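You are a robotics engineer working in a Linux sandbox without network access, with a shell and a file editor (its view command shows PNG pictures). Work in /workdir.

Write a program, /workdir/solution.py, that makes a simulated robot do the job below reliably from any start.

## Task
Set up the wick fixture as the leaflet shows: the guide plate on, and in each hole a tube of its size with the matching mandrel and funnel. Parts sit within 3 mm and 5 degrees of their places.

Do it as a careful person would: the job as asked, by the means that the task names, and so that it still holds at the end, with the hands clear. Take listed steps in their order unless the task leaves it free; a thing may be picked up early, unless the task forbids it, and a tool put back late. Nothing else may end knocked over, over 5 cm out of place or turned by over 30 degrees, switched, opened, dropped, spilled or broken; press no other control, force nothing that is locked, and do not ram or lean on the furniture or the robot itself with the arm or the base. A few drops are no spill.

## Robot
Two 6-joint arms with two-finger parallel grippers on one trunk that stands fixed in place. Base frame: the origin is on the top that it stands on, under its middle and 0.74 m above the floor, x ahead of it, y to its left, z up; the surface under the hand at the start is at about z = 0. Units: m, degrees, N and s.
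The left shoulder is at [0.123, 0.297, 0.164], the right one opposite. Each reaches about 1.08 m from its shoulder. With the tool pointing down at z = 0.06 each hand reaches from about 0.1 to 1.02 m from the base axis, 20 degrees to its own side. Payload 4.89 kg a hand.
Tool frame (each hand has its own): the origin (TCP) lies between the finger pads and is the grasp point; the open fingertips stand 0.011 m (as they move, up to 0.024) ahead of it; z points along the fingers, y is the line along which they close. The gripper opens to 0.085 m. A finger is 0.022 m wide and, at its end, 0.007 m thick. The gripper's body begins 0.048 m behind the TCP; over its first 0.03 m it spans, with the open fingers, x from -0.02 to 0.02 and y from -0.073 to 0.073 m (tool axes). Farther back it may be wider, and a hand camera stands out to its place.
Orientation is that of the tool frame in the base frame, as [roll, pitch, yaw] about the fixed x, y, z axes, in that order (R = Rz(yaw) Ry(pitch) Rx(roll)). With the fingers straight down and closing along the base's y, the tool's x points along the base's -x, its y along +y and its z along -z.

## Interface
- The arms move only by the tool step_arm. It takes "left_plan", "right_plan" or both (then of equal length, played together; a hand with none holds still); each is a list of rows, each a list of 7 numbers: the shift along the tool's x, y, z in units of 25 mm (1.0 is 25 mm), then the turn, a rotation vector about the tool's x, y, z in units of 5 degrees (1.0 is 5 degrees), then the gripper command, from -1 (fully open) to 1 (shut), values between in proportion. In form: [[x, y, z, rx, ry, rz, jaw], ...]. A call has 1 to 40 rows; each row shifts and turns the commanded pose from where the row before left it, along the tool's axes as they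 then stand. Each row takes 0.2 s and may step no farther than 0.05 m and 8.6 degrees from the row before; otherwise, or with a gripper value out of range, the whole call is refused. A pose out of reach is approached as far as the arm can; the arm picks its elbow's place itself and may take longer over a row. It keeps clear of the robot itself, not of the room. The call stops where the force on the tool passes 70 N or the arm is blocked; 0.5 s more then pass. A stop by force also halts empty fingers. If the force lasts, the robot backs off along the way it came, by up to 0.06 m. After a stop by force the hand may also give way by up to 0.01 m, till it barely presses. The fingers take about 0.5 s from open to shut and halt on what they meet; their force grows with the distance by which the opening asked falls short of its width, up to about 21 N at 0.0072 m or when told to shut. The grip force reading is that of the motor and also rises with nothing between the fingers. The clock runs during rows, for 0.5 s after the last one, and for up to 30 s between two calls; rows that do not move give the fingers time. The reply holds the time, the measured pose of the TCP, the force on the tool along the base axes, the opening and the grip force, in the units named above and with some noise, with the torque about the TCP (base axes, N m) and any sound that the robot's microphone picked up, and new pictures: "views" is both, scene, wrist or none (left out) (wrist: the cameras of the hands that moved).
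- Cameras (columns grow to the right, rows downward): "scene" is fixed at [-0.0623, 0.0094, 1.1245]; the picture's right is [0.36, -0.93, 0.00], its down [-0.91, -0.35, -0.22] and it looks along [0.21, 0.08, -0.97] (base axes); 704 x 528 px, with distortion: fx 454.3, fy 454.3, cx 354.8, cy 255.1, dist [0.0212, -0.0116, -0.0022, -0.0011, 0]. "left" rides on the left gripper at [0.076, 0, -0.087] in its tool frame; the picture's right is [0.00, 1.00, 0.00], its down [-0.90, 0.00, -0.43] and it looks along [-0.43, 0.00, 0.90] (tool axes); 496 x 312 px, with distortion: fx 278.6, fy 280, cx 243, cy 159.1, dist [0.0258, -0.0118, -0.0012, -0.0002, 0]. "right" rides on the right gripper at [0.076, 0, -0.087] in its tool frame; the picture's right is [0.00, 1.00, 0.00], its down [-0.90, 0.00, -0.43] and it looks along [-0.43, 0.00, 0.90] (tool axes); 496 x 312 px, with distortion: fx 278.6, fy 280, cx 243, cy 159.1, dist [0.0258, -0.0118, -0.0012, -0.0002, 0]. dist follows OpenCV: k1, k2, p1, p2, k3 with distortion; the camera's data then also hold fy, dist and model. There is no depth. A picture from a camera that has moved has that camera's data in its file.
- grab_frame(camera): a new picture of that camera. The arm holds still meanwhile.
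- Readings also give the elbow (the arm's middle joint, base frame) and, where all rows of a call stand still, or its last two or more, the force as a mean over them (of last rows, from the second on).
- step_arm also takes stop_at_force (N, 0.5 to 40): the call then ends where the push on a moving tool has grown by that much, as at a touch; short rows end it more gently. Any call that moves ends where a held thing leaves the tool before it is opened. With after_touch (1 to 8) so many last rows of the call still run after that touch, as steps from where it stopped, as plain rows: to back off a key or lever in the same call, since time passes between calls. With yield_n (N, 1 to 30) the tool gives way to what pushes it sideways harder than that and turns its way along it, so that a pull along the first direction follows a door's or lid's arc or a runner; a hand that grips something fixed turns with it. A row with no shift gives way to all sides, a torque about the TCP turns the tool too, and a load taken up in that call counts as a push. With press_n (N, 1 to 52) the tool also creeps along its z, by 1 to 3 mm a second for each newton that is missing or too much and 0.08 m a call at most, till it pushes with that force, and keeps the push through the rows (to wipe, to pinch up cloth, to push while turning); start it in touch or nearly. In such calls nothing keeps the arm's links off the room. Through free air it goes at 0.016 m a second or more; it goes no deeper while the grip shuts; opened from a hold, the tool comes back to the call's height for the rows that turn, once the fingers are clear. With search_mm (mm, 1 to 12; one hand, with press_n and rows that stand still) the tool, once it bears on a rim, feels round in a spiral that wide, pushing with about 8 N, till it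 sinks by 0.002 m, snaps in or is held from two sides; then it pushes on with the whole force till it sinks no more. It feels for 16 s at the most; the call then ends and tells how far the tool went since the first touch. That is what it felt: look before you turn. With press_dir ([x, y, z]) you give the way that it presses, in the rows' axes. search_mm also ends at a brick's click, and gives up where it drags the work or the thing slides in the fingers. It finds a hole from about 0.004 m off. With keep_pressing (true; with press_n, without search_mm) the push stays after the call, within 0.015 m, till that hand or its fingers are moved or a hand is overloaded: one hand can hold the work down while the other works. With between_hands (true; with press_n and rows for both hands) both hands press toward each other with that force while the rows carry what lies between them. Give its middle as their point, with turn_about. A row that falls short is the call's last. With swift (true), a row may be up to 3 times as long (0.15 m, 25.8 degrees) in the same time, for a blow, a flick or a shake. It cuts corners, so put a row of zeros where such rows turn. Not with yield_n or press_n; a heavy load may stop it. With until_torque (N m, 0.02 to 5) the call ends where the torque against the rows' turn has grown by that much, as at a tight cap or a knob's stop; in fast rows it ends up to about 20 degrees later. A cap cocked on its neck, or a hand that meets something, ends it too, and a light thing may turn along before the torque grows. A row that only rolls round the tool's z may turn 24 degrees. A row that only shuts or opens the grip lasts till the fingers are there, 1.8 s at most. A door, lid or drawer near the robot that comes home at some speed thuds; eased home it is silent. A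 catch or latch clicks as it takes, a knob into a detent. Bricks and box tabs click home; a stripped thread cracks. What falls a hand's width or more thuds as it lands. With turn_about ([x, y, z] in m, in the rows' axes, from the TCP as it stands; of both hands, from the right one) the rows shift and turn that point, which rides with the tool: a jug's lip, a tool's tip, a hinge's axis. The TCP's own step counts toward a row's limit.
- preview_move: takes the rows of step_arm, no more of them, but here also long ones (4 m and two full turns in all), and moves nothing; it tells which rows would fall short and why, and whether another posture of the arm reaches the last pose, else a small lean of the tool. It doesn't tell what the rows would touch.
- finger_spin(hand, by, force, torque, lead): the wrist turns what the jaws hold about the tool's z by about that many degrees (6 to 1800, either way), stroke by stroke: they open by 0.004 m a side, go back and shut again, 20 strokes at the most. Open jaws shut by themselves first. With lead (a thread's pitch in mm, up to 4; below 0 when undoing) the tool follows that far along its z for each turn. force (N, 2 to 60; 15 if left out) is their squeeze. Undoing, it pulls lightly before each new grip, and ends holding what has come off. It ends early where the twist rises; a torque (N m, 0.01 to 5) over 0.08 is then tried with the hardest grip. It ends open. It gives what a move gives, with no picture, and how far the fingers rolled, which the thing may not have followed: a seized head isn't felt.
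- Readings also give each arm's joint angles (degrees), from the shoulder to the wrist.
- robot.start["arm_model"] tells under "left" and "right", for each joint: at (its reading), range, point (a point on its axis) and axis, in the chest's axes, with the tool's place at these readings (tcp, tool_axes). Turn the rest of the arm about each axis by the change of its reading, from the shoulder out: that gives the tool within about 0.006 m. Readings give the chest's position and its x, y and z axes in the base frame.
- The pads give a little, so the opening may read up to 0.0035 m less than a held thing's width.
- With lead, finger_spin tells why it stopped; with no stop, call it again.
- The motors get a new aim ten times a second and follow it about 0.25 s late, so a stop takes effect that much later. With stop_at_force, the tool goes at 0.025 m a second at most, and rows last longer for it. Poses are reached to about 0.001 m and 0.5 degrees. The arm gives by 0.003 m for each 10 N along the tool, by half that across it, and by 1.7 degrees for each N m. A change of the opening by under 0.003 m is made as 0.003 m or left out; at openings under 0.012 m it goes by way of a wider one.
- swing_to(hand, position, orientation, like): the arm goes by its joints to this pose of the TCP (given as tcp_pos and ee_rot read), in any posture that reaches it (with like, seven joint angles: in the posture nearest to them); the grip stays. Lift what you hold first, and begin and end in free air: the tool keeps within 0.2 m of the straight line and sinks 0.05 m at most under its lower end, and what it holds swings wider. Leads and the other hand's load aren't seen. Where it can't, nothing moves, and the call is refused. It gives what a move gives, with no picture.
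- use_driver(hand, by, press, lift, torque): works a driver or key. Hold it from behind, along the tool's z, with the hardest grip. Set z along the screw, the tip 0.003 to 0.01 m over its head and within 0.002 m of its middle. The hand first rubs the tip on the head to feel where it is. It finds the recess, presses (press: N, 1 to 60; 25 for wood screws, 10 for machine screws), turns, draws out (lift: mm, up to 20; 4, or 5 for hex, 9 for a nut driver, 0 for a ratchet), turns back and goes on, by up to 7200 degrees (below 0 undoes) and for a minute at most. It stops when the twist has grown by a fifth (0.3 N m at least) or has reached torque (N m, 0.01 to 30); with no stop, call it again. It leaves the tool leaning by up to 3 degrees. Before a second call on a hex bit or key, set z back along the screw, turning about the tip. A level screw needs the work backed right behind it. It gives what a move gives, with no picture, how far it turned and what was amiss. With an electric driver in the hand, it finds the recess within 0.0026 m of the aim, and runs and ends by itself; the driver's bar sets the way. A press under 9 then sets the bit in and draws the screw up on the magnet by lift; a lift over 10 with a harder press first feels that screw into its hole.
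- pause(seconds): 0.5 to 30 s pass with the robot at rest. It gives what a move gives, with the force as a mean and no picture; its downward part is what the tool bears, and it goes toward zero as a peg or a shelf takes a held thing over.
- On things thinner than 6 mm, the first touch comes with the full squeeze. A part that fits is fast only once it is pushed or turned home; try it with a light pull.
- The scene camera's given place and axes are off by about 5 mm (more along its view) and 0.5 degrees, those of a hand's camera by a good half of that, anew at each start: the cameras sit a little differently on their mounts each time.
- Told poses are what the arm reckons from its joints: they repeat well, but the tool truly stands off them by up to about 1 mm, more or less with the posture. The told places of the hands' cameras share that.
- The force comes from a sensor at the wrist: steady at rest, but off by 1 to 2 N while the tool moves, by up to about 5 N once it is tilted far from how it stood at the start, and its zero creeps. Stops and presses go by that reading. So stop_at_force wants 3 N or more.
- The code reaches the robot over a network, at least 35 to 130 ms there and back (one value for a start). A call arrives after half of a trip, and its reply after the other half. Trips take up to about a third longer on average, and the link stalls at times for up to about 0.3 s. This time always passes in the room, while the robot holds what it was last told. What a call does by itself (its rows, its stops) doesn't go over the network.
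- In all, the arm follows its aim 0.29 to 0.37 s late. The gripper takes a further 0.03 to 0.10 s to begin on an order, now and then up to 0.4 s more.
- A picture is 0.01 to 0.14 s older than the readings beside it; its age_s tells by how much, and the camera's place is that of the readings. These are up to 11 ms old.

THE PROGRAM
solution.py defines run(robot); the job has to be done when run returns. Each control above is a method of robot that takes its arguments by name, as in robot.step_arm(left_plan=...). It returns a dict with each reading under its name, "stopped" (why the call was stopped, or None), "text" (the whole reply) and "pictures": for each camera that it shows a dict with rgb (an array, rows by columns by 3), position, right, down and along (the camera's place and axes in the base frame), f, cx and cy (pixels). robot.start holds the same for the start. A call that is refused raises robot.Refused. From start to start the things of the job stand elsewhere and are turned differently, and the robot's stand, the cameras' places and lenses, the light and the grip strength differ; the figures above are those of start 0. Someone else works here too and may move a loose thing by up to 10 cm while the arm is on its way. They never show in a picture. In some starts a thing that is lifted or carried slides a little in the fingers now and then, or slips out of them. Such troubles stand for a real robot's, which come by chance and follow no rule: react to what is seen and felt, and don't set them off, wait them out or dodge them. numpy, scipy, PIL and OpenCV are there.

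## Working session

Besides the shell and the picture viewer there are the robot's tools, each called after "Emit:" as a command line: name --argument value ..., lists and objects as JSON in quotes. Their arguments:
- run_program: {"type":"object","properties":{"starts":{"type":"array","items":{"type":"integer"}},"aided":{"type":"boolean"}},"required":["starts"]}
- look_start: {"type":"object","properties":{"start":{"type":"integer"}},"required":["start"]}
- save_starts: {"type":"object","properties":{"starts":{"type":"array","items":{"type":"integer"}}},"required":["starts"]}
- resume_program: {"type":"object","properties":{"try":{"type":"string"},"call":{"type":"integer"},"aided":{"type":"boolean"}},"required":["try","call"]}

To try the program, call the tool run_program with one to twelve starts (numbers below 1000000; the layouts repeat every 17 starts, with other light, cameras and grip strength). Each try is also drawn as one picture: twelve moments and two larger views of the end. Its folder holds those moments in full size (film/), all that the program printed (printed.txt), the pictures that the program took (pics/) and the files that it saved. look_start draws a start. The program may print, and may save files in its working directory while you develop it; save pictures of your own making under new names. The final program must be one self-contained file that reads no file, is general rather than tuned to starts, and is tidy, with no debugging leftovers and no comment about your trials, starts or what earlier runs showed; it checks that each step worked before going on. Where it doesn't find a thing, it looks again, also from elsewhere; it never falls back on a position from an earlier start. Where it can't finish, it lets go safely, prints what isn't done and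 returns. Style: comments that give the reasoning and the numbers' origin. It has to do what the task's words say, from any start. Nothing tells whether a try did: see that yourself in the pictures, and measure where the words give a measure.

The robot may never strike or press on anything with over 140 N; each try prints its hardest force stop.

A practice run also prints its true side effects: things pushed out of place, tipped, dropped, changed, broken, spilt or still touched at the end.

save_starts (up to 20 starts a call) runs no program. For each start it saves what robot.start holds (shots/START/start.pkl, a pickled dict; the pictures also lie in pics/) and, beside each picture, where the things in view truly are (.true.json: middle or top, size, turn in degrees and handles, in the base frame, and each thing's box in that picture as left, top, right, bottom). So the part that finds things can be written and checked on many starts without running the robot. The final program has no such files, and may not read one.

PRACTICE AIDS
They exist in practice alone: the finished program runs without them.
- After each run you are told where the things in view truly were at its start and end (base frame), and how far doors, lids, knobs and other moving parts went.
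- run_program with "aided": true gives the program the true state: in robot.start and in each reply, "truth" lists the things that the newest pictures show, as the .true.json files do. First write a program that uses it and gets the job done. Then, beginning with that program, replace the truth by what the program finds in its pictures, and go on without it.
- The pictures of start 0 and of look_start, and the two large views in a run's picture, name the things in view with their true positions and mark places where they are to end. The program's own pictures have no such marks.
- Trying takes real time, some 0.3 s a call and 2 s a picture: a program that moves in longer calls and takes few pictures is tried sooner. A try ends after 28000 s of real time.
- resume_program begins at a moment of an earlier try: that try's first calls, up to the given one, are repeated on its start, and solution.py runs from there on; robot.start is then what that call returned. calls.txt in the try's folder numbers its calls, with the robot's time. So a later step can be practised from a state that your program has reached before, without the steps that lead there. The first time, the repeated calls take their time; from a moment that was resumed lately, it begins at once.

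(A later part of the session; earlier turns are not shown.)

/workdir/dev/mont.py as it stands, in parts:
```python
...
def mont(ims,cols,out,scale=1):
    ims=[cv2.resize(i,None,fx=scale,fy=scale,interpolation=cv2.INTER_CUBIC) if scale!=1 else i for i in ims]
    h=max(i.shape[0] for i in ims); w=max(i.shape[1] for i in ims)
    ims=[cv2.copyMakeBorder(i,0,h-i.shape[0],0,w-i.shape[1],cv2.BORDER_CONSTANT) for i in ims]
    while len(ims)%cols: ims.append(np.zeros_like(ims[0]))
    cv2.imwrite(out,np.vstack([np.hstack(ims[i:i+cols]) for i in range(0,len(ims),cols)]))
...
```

Emit:
run_program --starts '[17,18,19,20,21,22,23,24,25,26,27,28]'

```text
start 17: the program ran to its end; ended at 30 s after 25 calls; force stops 0; side effects: none; picture: runs/009_start17/film.png
truly, at the start (base frame, m): guide plate middle [0.229, 0.441, 0.005], turned 104.0 degrees; wide copper tube middle [0.4, 0.472, 0.06], turned -90.0 degrees; thick mandrel middle [0.4, -0.043, 0.068], turned -90.0 degrees; wide funnel middle [0.26, 0.162, 0.016], turned 50.0 degrees; narrow copper tube middle [0.4, 0.517, 0.06], turned -90.0 degrees; thin mandrel middle [0.4, -0.134, 0.068], turned -90.0 degrees; narrow funnel middle [0.247, 0.22, 0.016], turned 139.0 degrees; narrow copper tube middle [0.4, 0.382, 0.06], turned -90.0 degrees; thin mandrel middle [0.401, -0.179, 0.068], turned -90.0 degrees; narrow funnel middle [0.091, -0.213, 0.016], turned 26.0 degrees; wide copper tube middle [0.4, 0.427, 0.06], turned -90.0 degrees; thick mandrel middle [0.4, -0.088, 0.068], turned -90.0 degrees; wide funnel middle [0.326, -0.076, 0.016], turned 112.0 degrees; wick leaflet middle [0.567, 0.169, 0.133], turned -83.0 degrees
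truly, at the end (base frame, m): guide plate middle [0.229, 0.441, 0.005], turned 104.0 degrees; wide copper tube middle [0.4, 0.472, 0.06], turned -90.0 degrees; thick mandrel middle [0.4, -0.043, 0.068], turned -90.0 degrees; wide funnel middle [0.26, 0.162, 0.016], turned 50.0 degrees; narrow copper tube middle [0.4, 0.517, 0.06], turned -90.0 degrees; thin mandrel middle [0.4, -0.134, 0.068], turned -90.0 degrees; narrow funnel middle [0.247, 0.22, 0.016], turned 139.0 degrees; narrow copper tube middle [0.4, 0.382, 0.06], turned -90.0 degrees; thin mandrel middle [0.401, -0.179, 0.068], turned -90.0 degrees; narrow funnel middle [0.091, -0.213, 0.016], turned 26.0 degrees; wide copper tube middle [0.4, 0.427, 0.06], turned -90.0 degrees; thick mandrel middle [0.4, -0.088, 0.068], turned -90.0 degrees; wide funnel middle [0.326, -0.076, 0.016], turned 112.0 degrees
[2 t2] left (0.35, np.float64(0.62), 0.36, 0, 0) 1
[3 t4] right (0.3, np.float64(-0.08), 0.36, np.float64(-0.0), -5) 1
[5 t6] right (0.32, np.float64(-0.16), 0.36, np.float64(-0.0), 35) 1
[7 t8] right (0.52, np.float64(-0.16), 0.36, np.float64(-0.0), 15) 1
[9 t10] right (0.52, np.float64(-0.48), 0.36, np.float64(-0.0), 20) 1
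[11 t13] right (0.38, np.float64(-0.52), 0.36, np.float64(-0.0), 35) 1
[13 t14] right (0.35, np.float64(-0.62), 0.36, 0, 0) 1
[14 t16] left (0.3, np.float64(0.08), 0.36, np.float64(0.0), -5) 1
[16 t20] left (0.32, np.float64(0.16), 0.36, np.float64(0.0), 35) 1
[18 t22] left (0.52, np.float64(0.16), 0.36, np.float64(0.0), 15) 1
[20 t24] left (0.52, np.float64(0.48), 0.36, np.float64(0.0), 20) 1
[22 t26] left (0.38, np.float64(0.52), 0.36, np.float64(0.0), 35) 1
[24 t28] left (0.35, np.float64(0.62), 0.36, 0, 0) 1
calls 26 pics 10 sim 29.6 cpu 0

start 18: the program ran to its end; ended at 30 s after 25 calls; force stops 0; side effects: none; picture: runs/009_start18/film.png
truly, at the start (base frame, m): guide plate middle [0.172, 0.247, 0.005], turned 133.0 degrees; wide copper tube middle [0.4, 0.273, 0.06], turned -90.0 degrees; thick mandrel middle [0.4, -0.242, 0.068], turned -90.0 degrees; wide funnel middle [0.256, 0.042, 0.016], turned 47.0 degrees; narrow copper tube middle [0.4, 0.317, 0.06], turned -90.0 degrees; thin mandrel middle [0.4, -0.334, 0.068], turned -90.0 degrees; narrow funnel middle [0.204, -0.263, 0.016], turned -136.0 degrees; narrow copper tube middle [0.4, 0.182, 0.06], turned -90.0 degrees; thin mandrel middle [0.401, -0.378, 0.068], turned -90.0 degrees; narrow funnel middle [0.321, -0.408, 0.016], turned 20.0 degrees; wide copper tube middle [0.4, 0.228, 0.06], turned -90.0 degrees; thick mandrel middle [0.4, -0.287, 0.068], turned -90.0 degrees; wide funnel middle [0.579, -0.28, 0.016], turned -96.0 degrees; wick leaflet middle [0.573, 0.029, 0.133], turned -86.0 degrees
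truly, at the end (base frame, m): guide plate middle [0.172, 0.247, 0.005], turned 133.0 degrees; wide copper tube middle [0.4, 0.273, 0.06], turned -90.0 degrees; thick mandrel middle [0.4, -0.242, 0.068], turned -90.0 degrees; wide funnel middle [0.256, 0.042, 0.016], turned 47.0 degrees; narrow copper tube middle [0.4, 0.317, 0.06], turned -90.0 degrees; thin mandrel middle [0.4, -0.334, 0.068], turned -90.0 degrees; narrow copper tube middle [0.4, 0.182, 0.06], turned -90.0 degrees; thin mandrel middle [0.401, -0.378, 0.068], turned -90.0 degrees; narrow funnel middle [0.321, -0.408, 0.016], turned 20.0 degrees; wide copper tube middle [0.4, 0.228, 0.06], turned -90.0 degrees; thick mandrel middle [0.4, -0.287, 0.068], turned -90.0 degrees; wide funnel middle [0.579, -0.28, 0.016], turned -96.0 degrees
[2 t2] right (0.35, np.float64(-0.62), 0.36, 0, 0) 1
[3 t5] left (0.3, np.float64(0.08), 0.36, np.float64(0.0), -5) 1
[5 t7] left (0.32, np.float64(0.16), 0.36, np.float64(0.0), 35) 1
[7 t9] left (0.52, np.float64(0.16), 0.36, np.float64(0.0), 15) 1
[9 t11] left (0.52, np.float64(0.48), 0.36, np.float64(0.0), 20) 1
[11 t13] left (0.38, np.float64(0.52), 0.36, np.float64(0.0), 35) 1
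[13 t15] left (0.35, np.float64(0.62), 0.36, 0, 0) 1
[14 t17] right (0.3, np.float64(-0.08), 0.36, np.float64(-0.0), -5) 1
[16 t20] right (0.32, np.float64(-0.16), 0.36, np.float64(-0.0), 35) 1
[18 t22] right (0.52, np.float64(-0.16), 0.36, np.float64(-0.0), 15) 1
[20 t24] right (0.52, np.float64(-0.48), 0.36, np.float64(-0.0), 20) 1
[22 t27] right (0.38, np.float64(-0.52), 0.36, np.float64(-0.0), 35) 1
[24 t28] right (0.35, np.float64(-0.62), 0.36, 0, 0) 1
calls 26 pics 10 sim 30.2 cpu 0

start 19: the program ran to its end; ended at 30 s after 25 calls; force stops 0; side effects: none; picture: runs/009_start19/film.png
truly, at the start (base frame, m): wide copper tube middle [0.3, 0.323, 0.06], turned -90.0 degrees; thick mandrel middle [0.3, -0.192, 0.068], turned -90.0 degrees; wide funnel middle [0.196, -0.355, 0.016], turned 39.0 degrees; narrow copper tube middle [0.3, 0.367, 0.06], turned -90.0 degrees; thin mandrel middle [0.3, -0.284, 0.068], turned -90.0 degrees; narrow copper tube middle [0.3, 0.232, 0.06], turned -90.0 degrees; thin mandrel middle [0.301, -0.328, 0.068], turned -90.0 degrees; narrow funnel middle [0.441, -0.255, 0.016], turned 2.0 degrees; wide copper tube middle [0.3, 0.278, 0.06], turned -90.0 degrees; thick mandrel middle [0.3, -0.237, 0.068], turned -90.0 degrees; wide funnel middle [0.362, 0.09, 0.016], turned -138.0 degrees; wick leaflet middle [0.494, 0.02, 0.133], turned -90.0 degrees; starter kit leaflet middle [0.801, -0.5, 0.133], turned 90.0 degrees
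truly, at the end (base frame, m): guide plate middle [0.084, 0.185, 0.005], turned 77.0 degrees; wide copper tube middle [0.3, 0.323, 0.06], turned -90.0 degrees; wide funnel middle [0.196, -0.355, 0.016], turned 39.0 degrees; narrow copper tube middle [0.3, 0.367, 0.06], turned -90.0 degrees; thin mandrel middle [0.3, -0.284, 0.068], turned -90.0 degrees; narrow copper tube middle [0.3, 0.232, 0.06], turned -90.0 degrees; thin mandrel middle [0.301, -0.328, 0.068], turned -90.0 degrees; narrow funnel middle [0.441, -0.255, 0.016], turned 2.0 degrees; wide copper tube middle [0.3, 0.278, 0.06], turned -90.0 degrees
[2 t2] right (0.35, np.float64(-0.62), 0.36, 0, 0) 1
[3 t5] left (0.3, np.float64(0.08), 0.36, np.float64(0.0), -5) 1
[5 t7] left (0.32, np.float64(0.16), 0.36, np.float64(0.0), 35) 1
[7 t9] left (0.52, np.float64(0.16), 0.36, np.float64(0.0), 15) 1
[9 t10] left (0.52, np.float64(0.48), 0.36, np.float64(0.0), 20) 1
[11 t13] left (0.38, np.float64(0.52), 0.36, np.float64(0.0), 35) 1
[13 t15] left (0.35, np.float64(0.62), 0.36, 0, 0) 1
[14 t17] right (0.3, np.float64(-0.08), 0.36, np.float64(-0.0), -5) 1
[16 t20] right (0.32, np.float64(-0.16), 0.36, np.float64(-0.0), 35) 1
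[18 t22] right (0.52, np.float64(-0.16), 0.36, np.float64(-0.0), 15) 1
[20 t24] right (0.52, np.float64(-0.48), 0.36, np.float64(-0.0), 20) 1
[22 t27] right (0.38, np.float64(-0.52), 0.36, np.float64(-0.0), 35) 1
[24 t28] right (0.35, np.float64(-0.62), 0.36, 0, 0) 1
calls 26 pics 10 sim 30.3 cpu 0

start 20: the program ran to its end; ended at 33 s after 25 calls; force stops 0; side effects: none; picture: runs/009_start20/film.png
truly, at the start (base frame, m): guide plate middle [0.053, 0.216, 0.005], turned 62.0 degrees; wide copper tube middle [0.35, 0.222, 0.06], turned -90.0 degrees; thick mandrel middle [0.35, -0.293, 0.068], turned -90.0 degrees; wide funnel middle [0.382, -0.162, 0.016], turned -44.0 degrees; thin mandrel middle [0.35, -0.384, 0.068], turned -90.0 degrees; narrow funnel middle [0.097, -0.295, 0.016], turned -16.0 degrees; narrow copper tube middle [0.35, 0.132, 0.06], turned -90.0 degrees; thin mandrel middle [0.351, -0.428, 0.068], turned -90.0 degrees; narrow funnel middle [0.04, -0.181, 0.016], turned -19.0 degrees; wide copper tube middle [0.35, 0.177, 0.06], turned -90.0 degrees; thick mandrel middle [0.35, -0.338, 0.068], turned -90.0 degrees; wide funnel middle [0.159, -0.06, 0.016], turned 175.0 degrees; wick leaflet middle [0.533, 0.01, 0.133], turned -90.0 degrees
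truly, at the end (base frame, m): guide plate middle [0.053, 0.216, 0.005], turned 62.0 degrees; wide copper tube middle [0.35, 0.222, 0.06], turned -90.0 degrees; thick mandrel middle [0.35, -0.293, 0.068], turned -90.0 degrees; wide funnel middle [0.382, -0.162, 0.016], turned -44.0 degrees; narrow copper tube middle [0.35, 0.267, 0.06], turned -90.0 degrees; thin mandrel middle [0.35, -0.384, 0.068], turned -90.0 degrees; narrow funnel middle [0.097, -0.295, 0.016], turned -16.0 degrees; narrow copper tube middle [0.35, 0.132, 0.06], turned -90.0 degrees; thin mandrel middle [0.351, -0.428, 0.068], turned -90.0 degrees; narrow funnel middle [0.04, -0.181, 0.016], turned -19.0 degrees; wide copper tube middle [0.35, 0.177, 0.06], turned -90.0 degrees; thick mandrel middle [0.35, -0.338, 0.068], turned -90.0 degrees; wide funnel middle [0.159, -0.06, 0.016], turned 175.0 degrees
[2 t3] right (0.35, np.float64(-0.62), 0.36, 0, 0) 1
[3 t4] left (0.3, np.float64(0.08), 0.36, np.float64(0.0), -5) 1
[5 t6] left (0.32, np.float64(0.16), 0.36, np.float64(0.0), 35) 1
[7 t9] left (0.52, np.float64(0.16), 0.36, np.float64(0.0), 15) 1
[9 t11] left (0.52, np.float64(0.48), 0.36, np.float64(0.0), 20) 1
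[11 t14] left (0.38, np.float64(0.52), 0.36, np.float64(0.0), 35) 1
[13 t16] left (0.35, np.float64(0.62), 0.36, 0, 0) 1
[14 t18] right (0.3, np.float64(-0.08), 0.36, np.float64(-0.0), -5) 1
[16 t22] right (0.32, np.float64(-0.16), 0.36, np.float64(-0.0), 35) 1
[18 t24] right (0.52, np.float64(-0.16), 0.36, np.float64(-0.0), 15) 1
[20 t26] right (0.52, np.float64(-0.48), 0.36, np.float64(-0.0), 20) 1
[22 t29] right (0.38, np.float64(-0.52), 0.36, np.float64(-0.0), 35) 1
[24 t31] right (0.35, np.float64(-0.62), 0.36, 0, 0) 1
calls 26 pics 10 sim 33.1 cpu 0

start 21: the program ran to its end; ended at 34 s after 25 calls; force stops 0; side effects: none; picture: runs/009_start21/film.png
truly, at the start (base frame, m): guide plate middle [0.209, 0.321, 0.005], turned -83.0 degrees; wide copper tube middle [0.35, 0.373, 0.06], turned -90.0 degrees; thick mandrel middle [0.35, -0.142, 0.068], turned -90.0 degrees; wide funnel middle [0.264, -0.258, 0.016], turned -156.0 degrees; narrow copper tube middle [0.35, 0.417, 0.06], turned -90.0 degrees; thin mandrel middle [0.35, -0.234, 0.068], turned -90.0 degrees; narrow funnel middle [0.103, 0.117, 0.016], turned 60.0 degrees; narrow copper tube middle [0.35, 0.282, 0.06], turned -90.0 degrees; thin mandrel middle [0.351, -0.278, 0.068], turned -90.0 degrees; narrow funnel middle [0.31, -0.362, 0.016], turned 70.0 degrees; wide copper tube middle [0.35, 0.328, 0.06], turned -90.0 degrees; thick mandrel middle [0.35, -0.187, 0.068], turned -90.0 degrees; wide funnel middle [0.215, 0.013, 0.016], turned 120.0 degrees; wick leaflet middle [0.518, 0.079, 0.133], turned -95.0 degrees
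truly, at the end (base frame, m): guide plate middle [0.209, 0.321, 0.005], turned -83.0 degrees; wide copper tube middle [0.35, 0.373, 0.06], turned -90.0 degrees; thick mandrel middle [0.35, -0.142, 0.068], turned -90.0 degrees; wide funnel middle [0.264, -0.258, 0.016], turned -156.0 degrees; narrow copper tube middle [0.35, 0.417, 0.06], turned -90.0 degrees; narrow funnel middle [0.103, 0.117, 0.016], turned 60.0 degrees; narrow copper tube middle [0.35, 0.282, 0.06], turned -90.0 degrees; thin mandrel middle [0.351, -0.278, 0.068], turned -90.0 degrees; narrow funnel middle [0.31, -0.362, 0.016], turned 70.0 degrees; wide copper tube middle [0.35, 0.328, 0.06], turned -90.0 degrees; thick mandrel middle [0.35, -0.187, 0.068], turned -90.0 degrees; wide funnel middle [0.215, 0.013, 0.016], turned 120.0 degrees
[2 t2] right (0.35, np.float64(-0.62), 0.36, 0, 0) 1
[3 t5] left (0.3, np.float64(0.08), 0.36, np.float64(0.0), -5) 1
[5 t7] left (0.32, np.float64(0.16), 0.36, np.float64(0.0), 35) 1
[7 t10] left (0.52, np.float64(0.16), 0.36, np.float64(0.0), 15) 1
[9 t12] left (0.52, np.float64(0.48), 0.36, np.float64(0.0), 20) 1
[11 t15] left (0.38, np.float64(0.52), 0.36, np.float64(0.0), 35) 1
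[13 t17] left (0.35, np.float64(0.62), 0.36, 0, 0) 1
[14 t19] right (0.3, np.float64(-0.08), 0.36, np.float64(-0.0), -5) 1
[16 t22] right (0.32, np.float64(-0.16), 0.36, np.float64(-0.0), 35) 1
[18 t25] right (0.52, np.float64(-0.16), 0.36, np.float64(-0.0), 15) 1
[20 t27] right (0.52, np.float64(-0.48), 0.36, np.float64(-0.0), 20) 1
[22 t30] right (0.38, np.float64(-0.52), 0.36, np.float64(-0.0), 35) 1
[24 t32] right (0.35, np.float64(-0.62), 0.36, 0, 0) 1
calls 26 pics 10 sim 33.9 cpu 0

start 22: the program ran to its end; ended at 30 s after 25 calls; force stops 0; side effects: none; picture: runs/009_start22/film.png
truly, at the start (base frame, m): guide plate middle [0.49, 0.275, 0.005], turned 67.0 degrees; wide copper tube middle [0.4, 0.222, 0.06], turned -90.0 degrees; thick mandrel middle [0.4, -0.293, 0.068], turned -90.0 degrees; wide funnel middle [0.515, -0.442, 0.016], turned 10.0 degrees; narrow copper tube middle [0.4, 0.267, 0.06], turned -90.0 degrees; thin mandrel middle [0.4, -0.384, 0.068], turned -90.0 degrees; narrow copper tube middle [0.4, 0.132, 0.06], turned -90.0 degrees; thin mandrel middle [0.401, -0.429, 0.068], turned -90.0 degrees; narrow funnel middle [0.303, -0.309, 0.016], turned 162.0 degrees; wide copper tube middle [0.4, 0.177, 0.06], turned -90.0 degrees; thick mandrel middle [0.4, -0.338, 0.068], turned -90.0 degrees; wide funnel middle [0.41, 0.014, 0.016], turned 40.0 degrees; wick leaflet middle [0.576, -0.099, 0.133], turned -86.0 degrees
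truly, at the end (base frame, m): guide plate middle [0.49, 0.275, 0.005], turned 67.0 degrees; wide copper tube middle [0.4, 0.222, 0.06], turned -90.0 degrees; thick mandrel middle [0.4, -0.293, 0.068], turned -90.0 degrees; wide funnel middle [0.515, -0.442, 0.016], turned 10.0 degrees; narrow copper tube middle [0.4, 0.267, 0.06], turned -90.0 degrees; thin mandrel middle [0.4, -0.384, 0.068], turned -90.0 degrees; narrow copper tube middle [0.4, 0.132, 0.06], turned -90.0 degrees; thin mandrel middle [0.401, -0.429, 0.068], turned -90.0 degrees; narrow funnel middle [0.303, -0.309, 0.016], turned 162.0 degrees; wide copper tube middle [0.4, 0.177, 0.06], turned -90.0 degrees; thick mandrel middle [0.4, -0.338, 0.068], turned -90.0 degrees; wide funnel middle [0.41, 0.014, 0.016], turned 40.0 degrees
[2 t2] right (0.35, np.float64(-0.62), 0.36, 0, 0) 1
[3 t4] left (0.3, np.float64(0.08), 0.36, np.float64(0.0), -5) 1
[5 t6] left (0.32, np.float64(0.16), 0.36, np.float64(0.0), 35) 1
[7 t8] left (0.52, np.float64(0.16), 0.36, np.float64(0.0), 15) 1
[9 t10] left (0.52, np.float64(0.48), 0.36, np.float64(0.0), 20) 1
[11 t12] left (0.38, np.float64(0.52), 0.36, np.float64(0.0), 35) 1
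[13 t14] left (0.35, np.float64(0.62), 0.36, 0, 0) 1
[14 t16] right (0.3, np.float64(-0.08), 0.36, np.float64(-0.0), -5) 1
[16 t20] right (0.32, np.float64(-0.16), 0.36, np.float64(-0.0), 35) 1
[18 t22] right (0.52, np.float64(-0.16), 0.36, np.float64(-0.0), 15) 1
[20 t24] right (0.52, np.float64(-0.48), 0.36, np.float64(-0.0), 20) 1
[22 t26] right (0.38, np.float64(-0.52), 0.36, np.float64(-0.0), 35) 1
[24 t28] right (0.35, np.float64(-0.62), 0.36, 0, 0) 1
calls 26 pics 10 sim 29.8 cpu 0

start 23: the program ran to its end; ended at 33 s after 25 calls; force stops 0; side effects: none; picture: runs/009_start23/film.png
truly, at the start (base frame, m): guide plate middle [0.188, 0.098, 0.005], turned -97.0 degrees; wide copper tube middle [0.35, 0.273, 0.06], turned -90.0 degrees; thick mandrel middle [0.35, -0.242, 0.068], turned -90.0 degrees; wide funnel middle [0.127, -0.104, 0.016], turned -38.0 degrees; narrow copper tube middle [0.35, 0.317, 0.06], turned -90.0 degrees; thin mandrel middle [0.35, -0.334, 0.068], turned -90.0 degrees; narrow funnel middle [0.196, -0.096, 0.016], turned -33.0 degrees; narrow copper tube middle [0.35, 0.182, 0.06], turned -90.0 degrees; thin mandrel middle [0.351, -0.378, 0.068], turned -90.0 degrees; narrow funnel middle [0.249, -0.223, 0.016], turned -24.0 degrees; wide copper tube middle [0.35, 0.228, 0.06], turned -90.0 degrees; thick mandrel middle [0.35, -0.287, 0.068], turned -90.0 degrees; wide funnel middle [0.106, 0.009, 0.016], turned -107.0 degrees; wick leaflet middle [0.503, -0.071, 0.133], turned -96.0 degrees; starter kit leaflet middle [0.851, -0.55, 0.133], turned 90.0 degrees
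truly, at the end (base frame, m): guide plate middle [0.188, 0.098, 0.005], turned -97.0 degrees; wide copper tube middle [0.35, 0.273, 0.06], turned -90.0 degrees; thick mandrel middle [0.35, -0.242, 0.068], turned -90.0 degrees; wide funnel middle [0.127, -0.104, 0.016], turned -38.0 degrees; narrow copper tube middle [0.35, 0.317, 0.06], turned -90.0 degrees; thin mandrel middle [0.35, -0.334, 0.068], turned -90.0 degrees; narrow funnel middle [0.196, -0.096, 0.016], turned -33.0 degrees; narrow copper tube middle [0.35, 0.182, 0.06], turned -90.0 degrees; thin mandrel middle [0.351, -0.378, 0.068], turned -90.0 degrees; narrow funnel middle [0.249, -0.223, 0.016], turned -24.0 degrees; wide copper tube middle [0.35, 0.228, 0.06], turned -90.0 degrees; thick mandrel middle [0.35, -0.287, 0.068], turned -90.0 degrees; wide funnel middle [0.106, 0.009, 0.016], turned -107.0 degrees
[2 t2] right (0.35, np.float64(-0.62), 0.36, 0, 0) 1
[3 t4] left (0.3, np.float64(0.08), 0.36, np.float64(0.0), -5) 1
[5 t7] left (0.32, np.float64(0.16), 0.36, np.float64(0.0), 35) 1
[7 t9] left (0.52, np.float64(0.16), 0.36, np.float64(0.0), 15) 1
[9 t11] left (0.52, np.float64(0.48), 0.36, np.float64(0.0), 20) 1
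[11 t14] left (0.38, np.float64(0.52), 0.36, np.float64(0.0), 35) 1
[13 t16] left (0.35, np.float64(0.62), 0.36, 0, 0) 1
[14 t18] right (0.3, np.float64(-0.08), 0.36, np.float64(-0.0), -5) 1
[16 t22] right (0.32, np.float64(-0.16), 0.36, np.float64(-0.0), 35) 1
[18 t24] right (0.52, np.float64(-0.16), 0.36, np.float64(-0.0), 15) 1
[20 t26] right (0.52, np.float64(-0.48), 0.36, np.float64(-0.0), 20) 1
[22 t28] right (0.38, np.float64(-0.52), 0.36, np.float64(-0.0), 35) 1
[24 t30] right (0.35, np.float64(-0.62), 0.36, 0, 0) 1
calls 26 pics 10 sim 32.5 cpu 0

start 24: the program ran to its end; ended at 32 s after 25 calls; force stops 0; side effects: none; picture: runs/009_start24/film.png
truly, at the start (base frame, m): guide plate middle [0.142, 0.224, 0.005], turned 165.0 degrees; wide copper tube middle [0.4, 0.323, 0.06], turned -90.0 degrees; thick mandrel middle [0.4, -0.192, 0.068], turned -90.0 degrees; wide funnel middle [0.319, -0.234, 0.016], turned -177.0 degrees; narrow copper tube middle [0.4, 0.367, 0.06], turned -90.0 degrees; thin mandrel middle [0.4, -0.284, 0.068], turned -90.0 degrees; narrow funnel middle [0.401, -0.009, 0.016], turned 65.0 degrees; narrow copper tube middle [0.4, 0.232, 0.06], turned -90.0 degrees; thin mandrel middle [0.401, -0.328, 0.068], turned -90.0 degrees; narrow funnel middle [0.416, -0.443, 0.016], turned 32.0 degrees; wide copper tube middle [0.4, 0.278, 0.06], turned -90.0 degrees; thick mandrel middle [0.4, -0.237, 0.068], turned -90.0 degrees; wide funnel middle [0.108, -0.04, 0.016], turned -141.0 degrees; wick leaflet middle [0.55, 0.129, 0.133], turned -87.0 degrees; starter kit leaflet middle [0.901, -0.5, 0.133], turned 90.0 degrees
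truly, at the end (base frame, m): guide plate middle [0.142, 0.224, 0.005], turned 165.0 degrees; wide copper tube middle [0.4, 0.323, 0.06], turned -90.0 degrees; thick mandrel middle [0.4, -0.192, 0.068], turned -90.0 degrees; wide funnel middle [0.319, -0.234, 0.016], turned -177.0 degrees; narrow copper tube middle [0.4, 0.367, 0.06], turned -90.0 degrees; thin mandrel middle [0.4, -0.284, 0.068], turned -90.0 degrees; narrow funnel middle [0.401, -0.009, 0.016], turned 65.0 degrees; narrow copper tube middle [0.4, 0.232, 0.06], turned -90.0 degrees; thin mandrel middle [0.401, -0.328, 0.068], turned -90.0 degrees; narrow funnel middle [0.416, -0.443, 0.016], turned 32.0 degrees; wide copper tube middle [0.4, 0.278, 0.06], turned -90.0 degrees; thick mandrel middle [0.4, -0.237, 0.068], turned -90.0 degrees; wide funnel middle [0.108, -0.04, 0.016], turned -141.0 degrees
[2 t3] right (0.35, np.float64(-0.62), 0.36, 0, 0) 1
[3 t5] left (0.3, np.float64(0.08), 0.36, np.float64(0.0), -5) 1
[5 t7] left (0.32, np.float64(0.16), 0.36, np.float64(0.0), 35) 1
[7 t9] left (0.52, np.float64(0.16), 0.36, np.float64(0.0), 15) 1
[9 t11] left (0.52, np.float64(0.48), 0.36, np.float64(0.0), 20) 1
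[11 t14] left (0.38, np.float64(0.52), 0.36, np.float64(0.0), 35) 1
[13 t16] left (0.35, np.float64(0.62), 0.36, 0, 0) 1
[14 t18] right (0.3, np.float64(-0.08), 0.36, np.float64(-0.0), -5) 1
[16 t22] right (0.32, np.float64(-0.16), 0.36, np.float64(-0.0), 35) 1
[18 t24] right (0.52, np.float64(-0.16), 0.36, np.float64(-0.0), 15) 1
[20 t26] right (0.52, np.float64(-0.48), 0.36, np.float64(-0.0), 20) 1
[22 t28] right (0.38, np.float64(-0.52), 0.36, np.float64(-0.0), 35) 1
[24 t30] right (0.35, np.float64(-0.62), 0.36, 0, 0) 1
calls 26 pics 10 sim 32.4 cpu 0

start 25: the program ran to its end; ended at 31 s after 25 calls; force stops 0; side effects: none; picture: runs/009_start25/film.png
truly, at the start (base frame, m): guide plate middle [0.141, 0.161, 0.005], turned 91.0 degrees; wide copper tube middle [0.4, 0.273, 0.06], turned -90.0 degrees; thick mandrel middle [0.4, -0.242, 0.068], turned -90.0 degrees; wide funnel middle [0.414, -0.11, 0.016], turned -82.0 degrees; narrow copper tube middle [0.4, 0.317, 0.06], turned -90.0 degrees; thin mandrel middle [0.4, -0.334, 0.068], turned -90.0 degrees; narrow funnel middle [0.285, 0.163, 0.016], turned 98.0 degrees; narrow copper tube middle [0.4, 0.182, 0.06], turned -90.0 degrees; thin mandrel middle [0.401, -0.378, 0.068], turned -90.0 degrees; narrow funnel middle [0.243, -0.067, 0.016], turned -57.0 degrees; wide copper tube middle [0.4, 0.228, 0.06], turned -90.0 degrees; thick mandrel middle [0.4, -0.287, 0.068], turned -90.0 degrees; wide funnel middle [0.417, 0.029, 0.016], turned 84.0 degrees; wick leaflet middle [0.574, -0.082, 0.133], turned -96.0 degrees
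truly, at the end (base frame, m): guide plate middle [0.141, 0.161, 0.005], turned 91.0 degrees; wide copper tube middle [0.4, 0.273, 0.06], turned -90.0 degrees; thick mandrel middle [0.4, -0.242, 0.068], turned -90.0 degrees; wide funnel middle [0.414, -0.11, 0.016], turned -82.0 degrees; narrow copper tube middle [0.4, 0.317, 0.06], turned -90.0 degrees; thin mandrel middle [0.4, -0.334, 0.068], turned -90.0 degrees; narrow funnel middle [0.285, 0.163, 0.016], turned 98.0 degrees; narrow copper tube middle [0.4, 0.182, 0.06], turned -90.0 degrees; thin mandrel middle [0.401, -0.378, 0.068], turned -90.0 degrees; narrow funnel middle [0.243, -0.067, 0.016], turned -57.0 degrees; wide copper tube middle [0.4, 0.228, 0.06], turned -90.0 degrees; thick mandrel middle [0.4, -0.287, 0.068], turned -90.0 degrees; wide funnel middle [0.417, 0.029, 0.016], turned 84.0 degrees
[2 t3] left (0.35, np.float64(0.62), 0.36, 0, 0) 1
[3 t5] right (0.3, np.float64(-0.08), 0.36, np.float64(-0.0), -5) 1
[5 t7] right (0.32, np.float64(-0.16), 0.36, np.float64(-0.0), 35) 1
[7 t9] right (0.52, np.float64(-0.16), 0.36, np.float64(-0.0), 15) 1
[9 t11] right (0.52, np.float64(-0.48), 0.36, np.float64(-0.0), 20) 1
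[11 t14] right (0.38, np.float64(-0.52), 0.36, np.float64(-0.0), 35) 1
[13 t16] right (0.35, np.float64(-0.62), 0.36, 0, 0) 1
[14 t17] left (0.3, np.float64(0.08), 0.36, np.float64(0.0), -5) 1
[16 t21] left (0.32, np.float64(0.16), 0.36, np.float64(0.0), 35) 1
[18 t23] left (0.52, np.float64(0.16), 0.36, np.float64(0.0), 15) 1
[20 t25] left (0.52, np.float64(0.48), 0.36, np.float64(0.0), 20) 1
[22 t27] left (0.38, np.float64(0.52), 0.36, np.float64(0.0), 35) 1
[24 t29] left (0.35, np.float64(0.62), 0.36, 0, 0) 1
calls 26 pics 10 sim 30.9 cpu 0

start 26: the program ran to its end; ended at 33 s after 25 calls; force stops 0; side effects: none; picture: runs/009_start26/film.png
truly, at the start (base frame, m): guide plate middle [0.05, 0.255, 0.005], turned -40.0 degrees; wide copper tube middle [0.25, 0.322, 0.06], turned -90.0 degrees; thick mandrel middle [0.25, -0.193, 0.068], turned -90.0 degrees; wide funnel middle [0.069, -0.139, 0.016], turned 156.0 degrees; thin mandrel middle [0.25, -0.284, 0.068], turned -90.0 degrees; narrow funnel middle [0.105, -0.039, 0.016], turned -125.0 degrees; narrow copper tube middle [0.25, 0.232, 0.06], turned -90.0 degrees; thin mandrel middle [0.251, -0.328, 0.068], turned -90.0 degrees; narrow funnel middle [0.323, -0.234, 0.016], turned -92.0 degrees; wide copper tube middle [0.25, 0.277, 0.06], turned -90.0 degrees; thick mandrel middle [0.25, -0.238, 0.068], turned -90.0 degrees; wide funnel middle [0.132, -0.151, 0.016], turned 161.0 degrees; wick leaflet middle [0.407, 0.117, 0.133], turned -91.0 degrees; starter kit leaflet middle [0.751, -0.5, 0.133], turned 90.0 degrees
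truly, at the end (base frame, m): guide plate middle [0.05, 0.255, 0.005], turned -40.0 degrees; wide copper tube middle [0.25, 0.322, 0.06], turned -90.0 degrees; thick mandrel middle [0.25, -0.193, 0.068], turned -90.0 degrees; wide funnel middle [0.069, -0.139, 0.016], turned 156.0 degrees; narrow copper tube middle [0.25, 0.367, 0.06], turned -90.0 degrees; thin mandrel middle [0.25, -0.284, 0.068], turned -90.0 degrees; narrow funnel middle [0.105, -0.039, 0.016], turned -125.0 degrees; narrow copper tube middle [0.25, 0.232, 0.06], turned -90.0 degrees; thin mandrel middle [0.251, -0.328, 0.068], turned -90.0 degrees; narrow funnel middle [0.323, -0.234, 0.016], turned -92.0 degrees; wide copper tube middle [0.25, 0.277, 0.06], turned -90.0 degrees; thick mandrel middle [0.25, -0.238, 0.068], turned -90.0 degrees; wide funnel middle [0.132, -0.151, 0.016], turned 161.0 degrees
[2 t3] right (0.35, np.float64(-0.62), 0.36, 0, 0) 1
[3 t6] left (0.3, np.float64(0.08), 0.36, np.float64(0.0), -5) 1
[5 t8] left (0.32, np.float64(0.16), 0.36, np.float64(0.0), 35) 1
[7 t10] left (0.52, np.float64(0.16), 0.36, np.float64(0.0), 15) 1
[9 t12] left (0.52, np.float64(0.48), 0.36, np.float64(0.0), 20) 1
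[11 t15] left (0.38, np.float64(0.52), 0.36, np.float64(0.0), 35) 1
[13 t17] left (0.35, np.float64(0.62), 0.36, 0, 0) 1
[14 t19] right (0.3, np.float64(-0.08), 0.36, np.float64(-0.0), -5) 1
[16 t22] right (0.32, np.float64(-0.16), 0.36, np.float64(-0.0), 35) 1
[18 t25] right (0.52, np.float64(-0.16), 0.36, np.float64(-0.0), 15) 1
[20 t27] right (0.52, np.float64(-0.48), 0.36, np.float64(-0.0), 20) 1
[22 t29] right (0.38, np.float64(-0.52), 0.36, np.float64(-0.0), 35) 1
[24 t31] right (0.35, np.float64(-0.62), 0.36, 0, 0) 1
calls 26 pics 10 sim 33.3 cpu 0

start 27: the program ran to its end; ended at 30 s after 25 calls; force stops 0; side effects: none; picture: runs/009_start27/film.png
truly, at the start (base frame, m): guide plate middle [0.333, 0.568, 0.005], turned -177.0 degrees; wide copper tube middle [0.4, 0.422, 0.06], turned -90.0 degrees; thick mandrel middle [0.4, -0.093, 0.068], turned -90.0 degrees; wide funnel middle [0.085, -0.038, 0.016], turned -29.0 degrees; narrow copper tube middle [0.4, 0.467, 0.06], turned -90.0 degrees; thin mandrel middle [0.4, -0.184, 0.068], turned -90.0 degrees; narrow funnel middle [0.418, 0.037, 0.016], turned 112.0 degrees; thin mandrel middle [0.401, -0.229, 0.068], turned -90.0 degrees; narrow funnel middle [0.556, -0.138, 0.016], turned 37.0 degrees; wide copper tube middle [0.4, 0.377, 0.06], turned -90.0 degrees; thick mandrel middle [0.4, -0.138, 0.068], turned -90.0 degrees; wide funnel middle [0.221, 0.186, 0.016], turned 86.0 degrees; wick leaflet middle [0.579, 0.107, 0.133], turned -90.0 degrees
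truly, at the end (base frame, m): guide plate middle [0.333, 0.568, 0.005], turned -177.0 degrees; wide copper tube middle [0.4, 0.422, 0.06], turned -90.0 degrees; thick mandrel middle [0.4, -0.093, 0.068], turned -90.0 degrees; wide funnel middle [0.085, -0.038, 0.016], turned -29.0 degrees; narrow copper tube middle [0.4, 0.467, 0.06], turned -90.0 degrees; thin mandrel middle [0.4, -0.184, 0.068], turned -90.0 degrees; narrow funnel middle [0.418, 0.037, 0.016], turned 112.0 degrees; narrow copper tube middle [0.4, 0.332, 0.06], turned -90.0 degrees; thin mandrel middle [0.401, -0.229, 0.068], turned -90.0 degrees; narrow funnel middle [0.556, -0.138, 0.016], turned 37.0 degrees; wide copper tube middle [0.4, 0.377, 0.06], turned -90.0 degrees; thick mandrel middle [0.4, -0.138, 0.068], turned -90.0 degrees; wide funnel middle [0.221, 0.186, 0.016], turned 86.0 degrees
[2 t3] left (0.35, np.float64(0.62), 0.36, 0, 0) 1
[3 t5] right (0.3, np.float64(-0.08), 0.36, np.float64(-0.0), -5) 1
[5 t7] right (0.32, np.float64(-0.16), 0.36, np.float64(-0.0), 35) 1
[7 t9] right (0.52, np.float64(-0.16), 0.36, np.float64(-0.0), 15) 1
[9 t11] right (0.52, np.float64(-0.48), 0.36, np.float64(-0.0), 20) 1
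[11 t13] right (0.38, np.float64(-0.52), 0.36, np.float64(-0.0), 35) 1
[13 t15] right (0.35, np.float64(-0.62), 0.36, 0, 0) 1
[14 t17] left (0.3, np.float64(0.08), 0.36, np.float64(0.0), -5) 1
[16 t20] left (0.32, np.float64(0.16), 0.36, np.float64(0.0), 35) 1
[18 t22] left (0.52, np.float64(0.16), 0.36, np.float64(0.0), 15) 1
[20 t24] left (0.52, np.float64(0.48), 0.36, np.float64(0.0), 20) 1
[22 t27] left (0.38, np.float64(0.52), 0.36, np.float64(0.0), 35) 1
[24 t28] left (0.35, np.float64(0.62), 0.36, 0, 0) 1
calls 26 pics 10 sim 30.3 cpu 0

start 28: the program ran to its end; ended at 32 s after 25 calls; force stops 0; side effects: none; picture: runs/009_start28/film.png
truly, at the start (base frame, m): guide plate middle [0.111, 0.217, 0.005], turned 155.0 degrees; wide copper tube middle [0.35, 0.372, 0.06], turned -90.0 degrees; thick mandrel middle [0.35, -0.143, 0.068], turned -90.0 degrees; wide funnel middle [0.059, -0.067, 0.016], turned -110.0 degrees; narrow copper tube middle [0.35, 0.417, 0.06], turned -90.0 degrees; thin mandrel middle [0.35, -0.234, 0.068], turned -90.0 degrees; narrow funnel middle [0.238, -0.296, 0.016], turned 120.0 degrees; narrow copper tube middle [0.35, 0.282, 0.06], turned -90.0 degrees; thin mandrel middle [0.351, -0.278, 0.068], turned -90.0 degrees; narrow funnel middle [0.316, -0.371, 0.016], turned 6.0 degrees; wide copper tube middle [0.35, 0.327, 0.06], turned -90.0 degrees; thick mandrel middle [0.35, -0.188, 0.068], turned -90.0 degrees; wide funnel middle [0.358, -0.062, 0.016], turned -165.0 degrees; wick leaflet middle [0.528, 0.071, 0.133], turned -92.0 degrees; starter kit leaflet middle [0.851, -0.45, 0.133], turned 90.0 degrees
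truly, at the end (base frame, m): guide plate middle [0.111, 0.217, 0.005], turned 155.0 degrees; wide copper tube middle [0.35, 0.372, 0.06], turned -90.0 degrees; thick mandrel middle [0.35, -0.143, 0.068], turned -90.0 degrees; wide funnel middle [0.059, -0.067, 0.016], turned -110.0 degrees; narrow copper tube middle [0.35, 0.417, 0.06], turned -90.0 degrees; thin mandrel middle [0.35, -0.234, 0.068], turned -90.0 degrees; narrow funnel middle [0.238, -0.296, 0.016], turned 120.0 degrees; narrow copper tube middle [0.35, 0.282, 0.06], turned -90.0 degrees; thin mandrel middle [0.351, -0.278, 0.068], turned -90.0 degrees; narrow funnel middle [0.316, -0.371, 0.016], turned 6.0 degrees; wide copper tube middle [0.35, 0.327, 0.06], turned -90.0 degrees; thick mandrel middle [0.35, -0.188, 0.068], turned -90.0 degrees; wide funnel middle [0.358, -0.062, 0.016], turned -165.0 degrees
[2 t2] right (0.35, np.float64(-0.62), 0.36, 0, 0) 1
[3 t5] left (0.3, np.float64(0.08), 0.36, np.float64(0.0), -5) 1
[5 t7] left (0.32, np.float64(0.16), 0.36, np.float64(0.0), 35) 1
[7 t9] left (0.52, np.float64(0.16), 0.36, np.float64(0.0), 15) 1
[9 t11] left (0.52, np.float64(0.48), 0.36, np.float64(0.0), 20) 1
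[11 t14] left (0.38, np.float64(0.52), 0.36, np.float64(0.0), 35) 1
[13 t16] left (0.35, np.float64(0.62), 0.36, 0, 0) 1
[14 t18] right (0.3, np.float64(-0.08), 0.36, np.float64(-0.0), -5) 1
[16 t21] right (0.32, np.float64(-0.16), 0.36, np.float64(-0.0), 35) 1
[18 t23] right (0.52, np.float64(-0.16), 0.36, np.float64(-0.0), 15) 1
[20 t25] right (0.52, np.float64(-0.48), 0.36, np.float64(-0.0), 20) 1
[22 t28] right (0.38, np.float64(-0.52), 0.36, np.float64(-0.0), 35) 1
[24 t30] right (0.35, np.float64(-0.62), 0.36, 0, 0) 1
calls 26 pics 10 sim 32.2 cpu 0
```

```bash
cd /workdir/dev; ls -la --time-style=full-iso ../runs/009_start{17,18,22,28}/log.pkl | cut -c25-; cat > lg.py <<'E'
import pickle,cv2,numpy as np,glob
def load(path):
    if not path.endswith('.pkl'): path=sorted(glob.glob(f'/workdir/runs/{path}*/log.pkl'))[-1]
    L=pickle.load(open(path,'rb'))
    for n,k,r in L:
        if isinstance(r,dict) and r.get('pictures'):
            for p in r['pictures'].values(): p['rgb']=cv2.imdecode(np.frombuffer(p['rgb'],np.uint8),1)
    return L
def pics(L):
    out=[]; last=L[0][2]
    for i,(n,k,r) in enumerate(L):
        if n=='grab_frame': out.append((i,k['camera'],r['pictures'][k['camera']],last))
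        elif 'left_tcp_pos' in r: last=r
    return out
if __name__=='__main__':
    import sys
    from mont import mont
    P=pics(load(sys.argv[1])); sel=eval(sys.argv[2]); sc=float(sys.argv[4]); ims=[]
    for i,s,p,_ in P:
        if i in sel:
            im=np.ascontiguousarray(p['rgb'][::-1,::-1,::-1]) if s!='scene' else np.ascontiguousarray(p['rgb'][:,:,::-1])
            im=cv2.resize(im,None,fx=sc,fy=sc,interpolation=cv2.INTER_CUBIC if sc>1 else cv2.INTER_AREA); cv2.putText(im,f'{i} {s}',(5,15),0,0.5,(0,255,255),1); ims.append(im)
    mont(ims,int(sys.argv[3]),'/workdir/tmp/m.png')
E
python lg.py 009_start26 "range(99)" 3 1
```

```text
 2942752 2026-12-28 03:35:46.094198208 +0000 ../runs/009_start17/log.pkl
 3372080 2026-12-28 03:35:49.085744297 +0000 ../runs/009_start18/log.pkl
 3204012 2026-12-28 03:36:18.960763436 +0000 ../runs/009_start22/log.pkl
 3261116 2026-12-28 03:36:19.169018535 +0000 ../runs/009_start28/log.pkl
```

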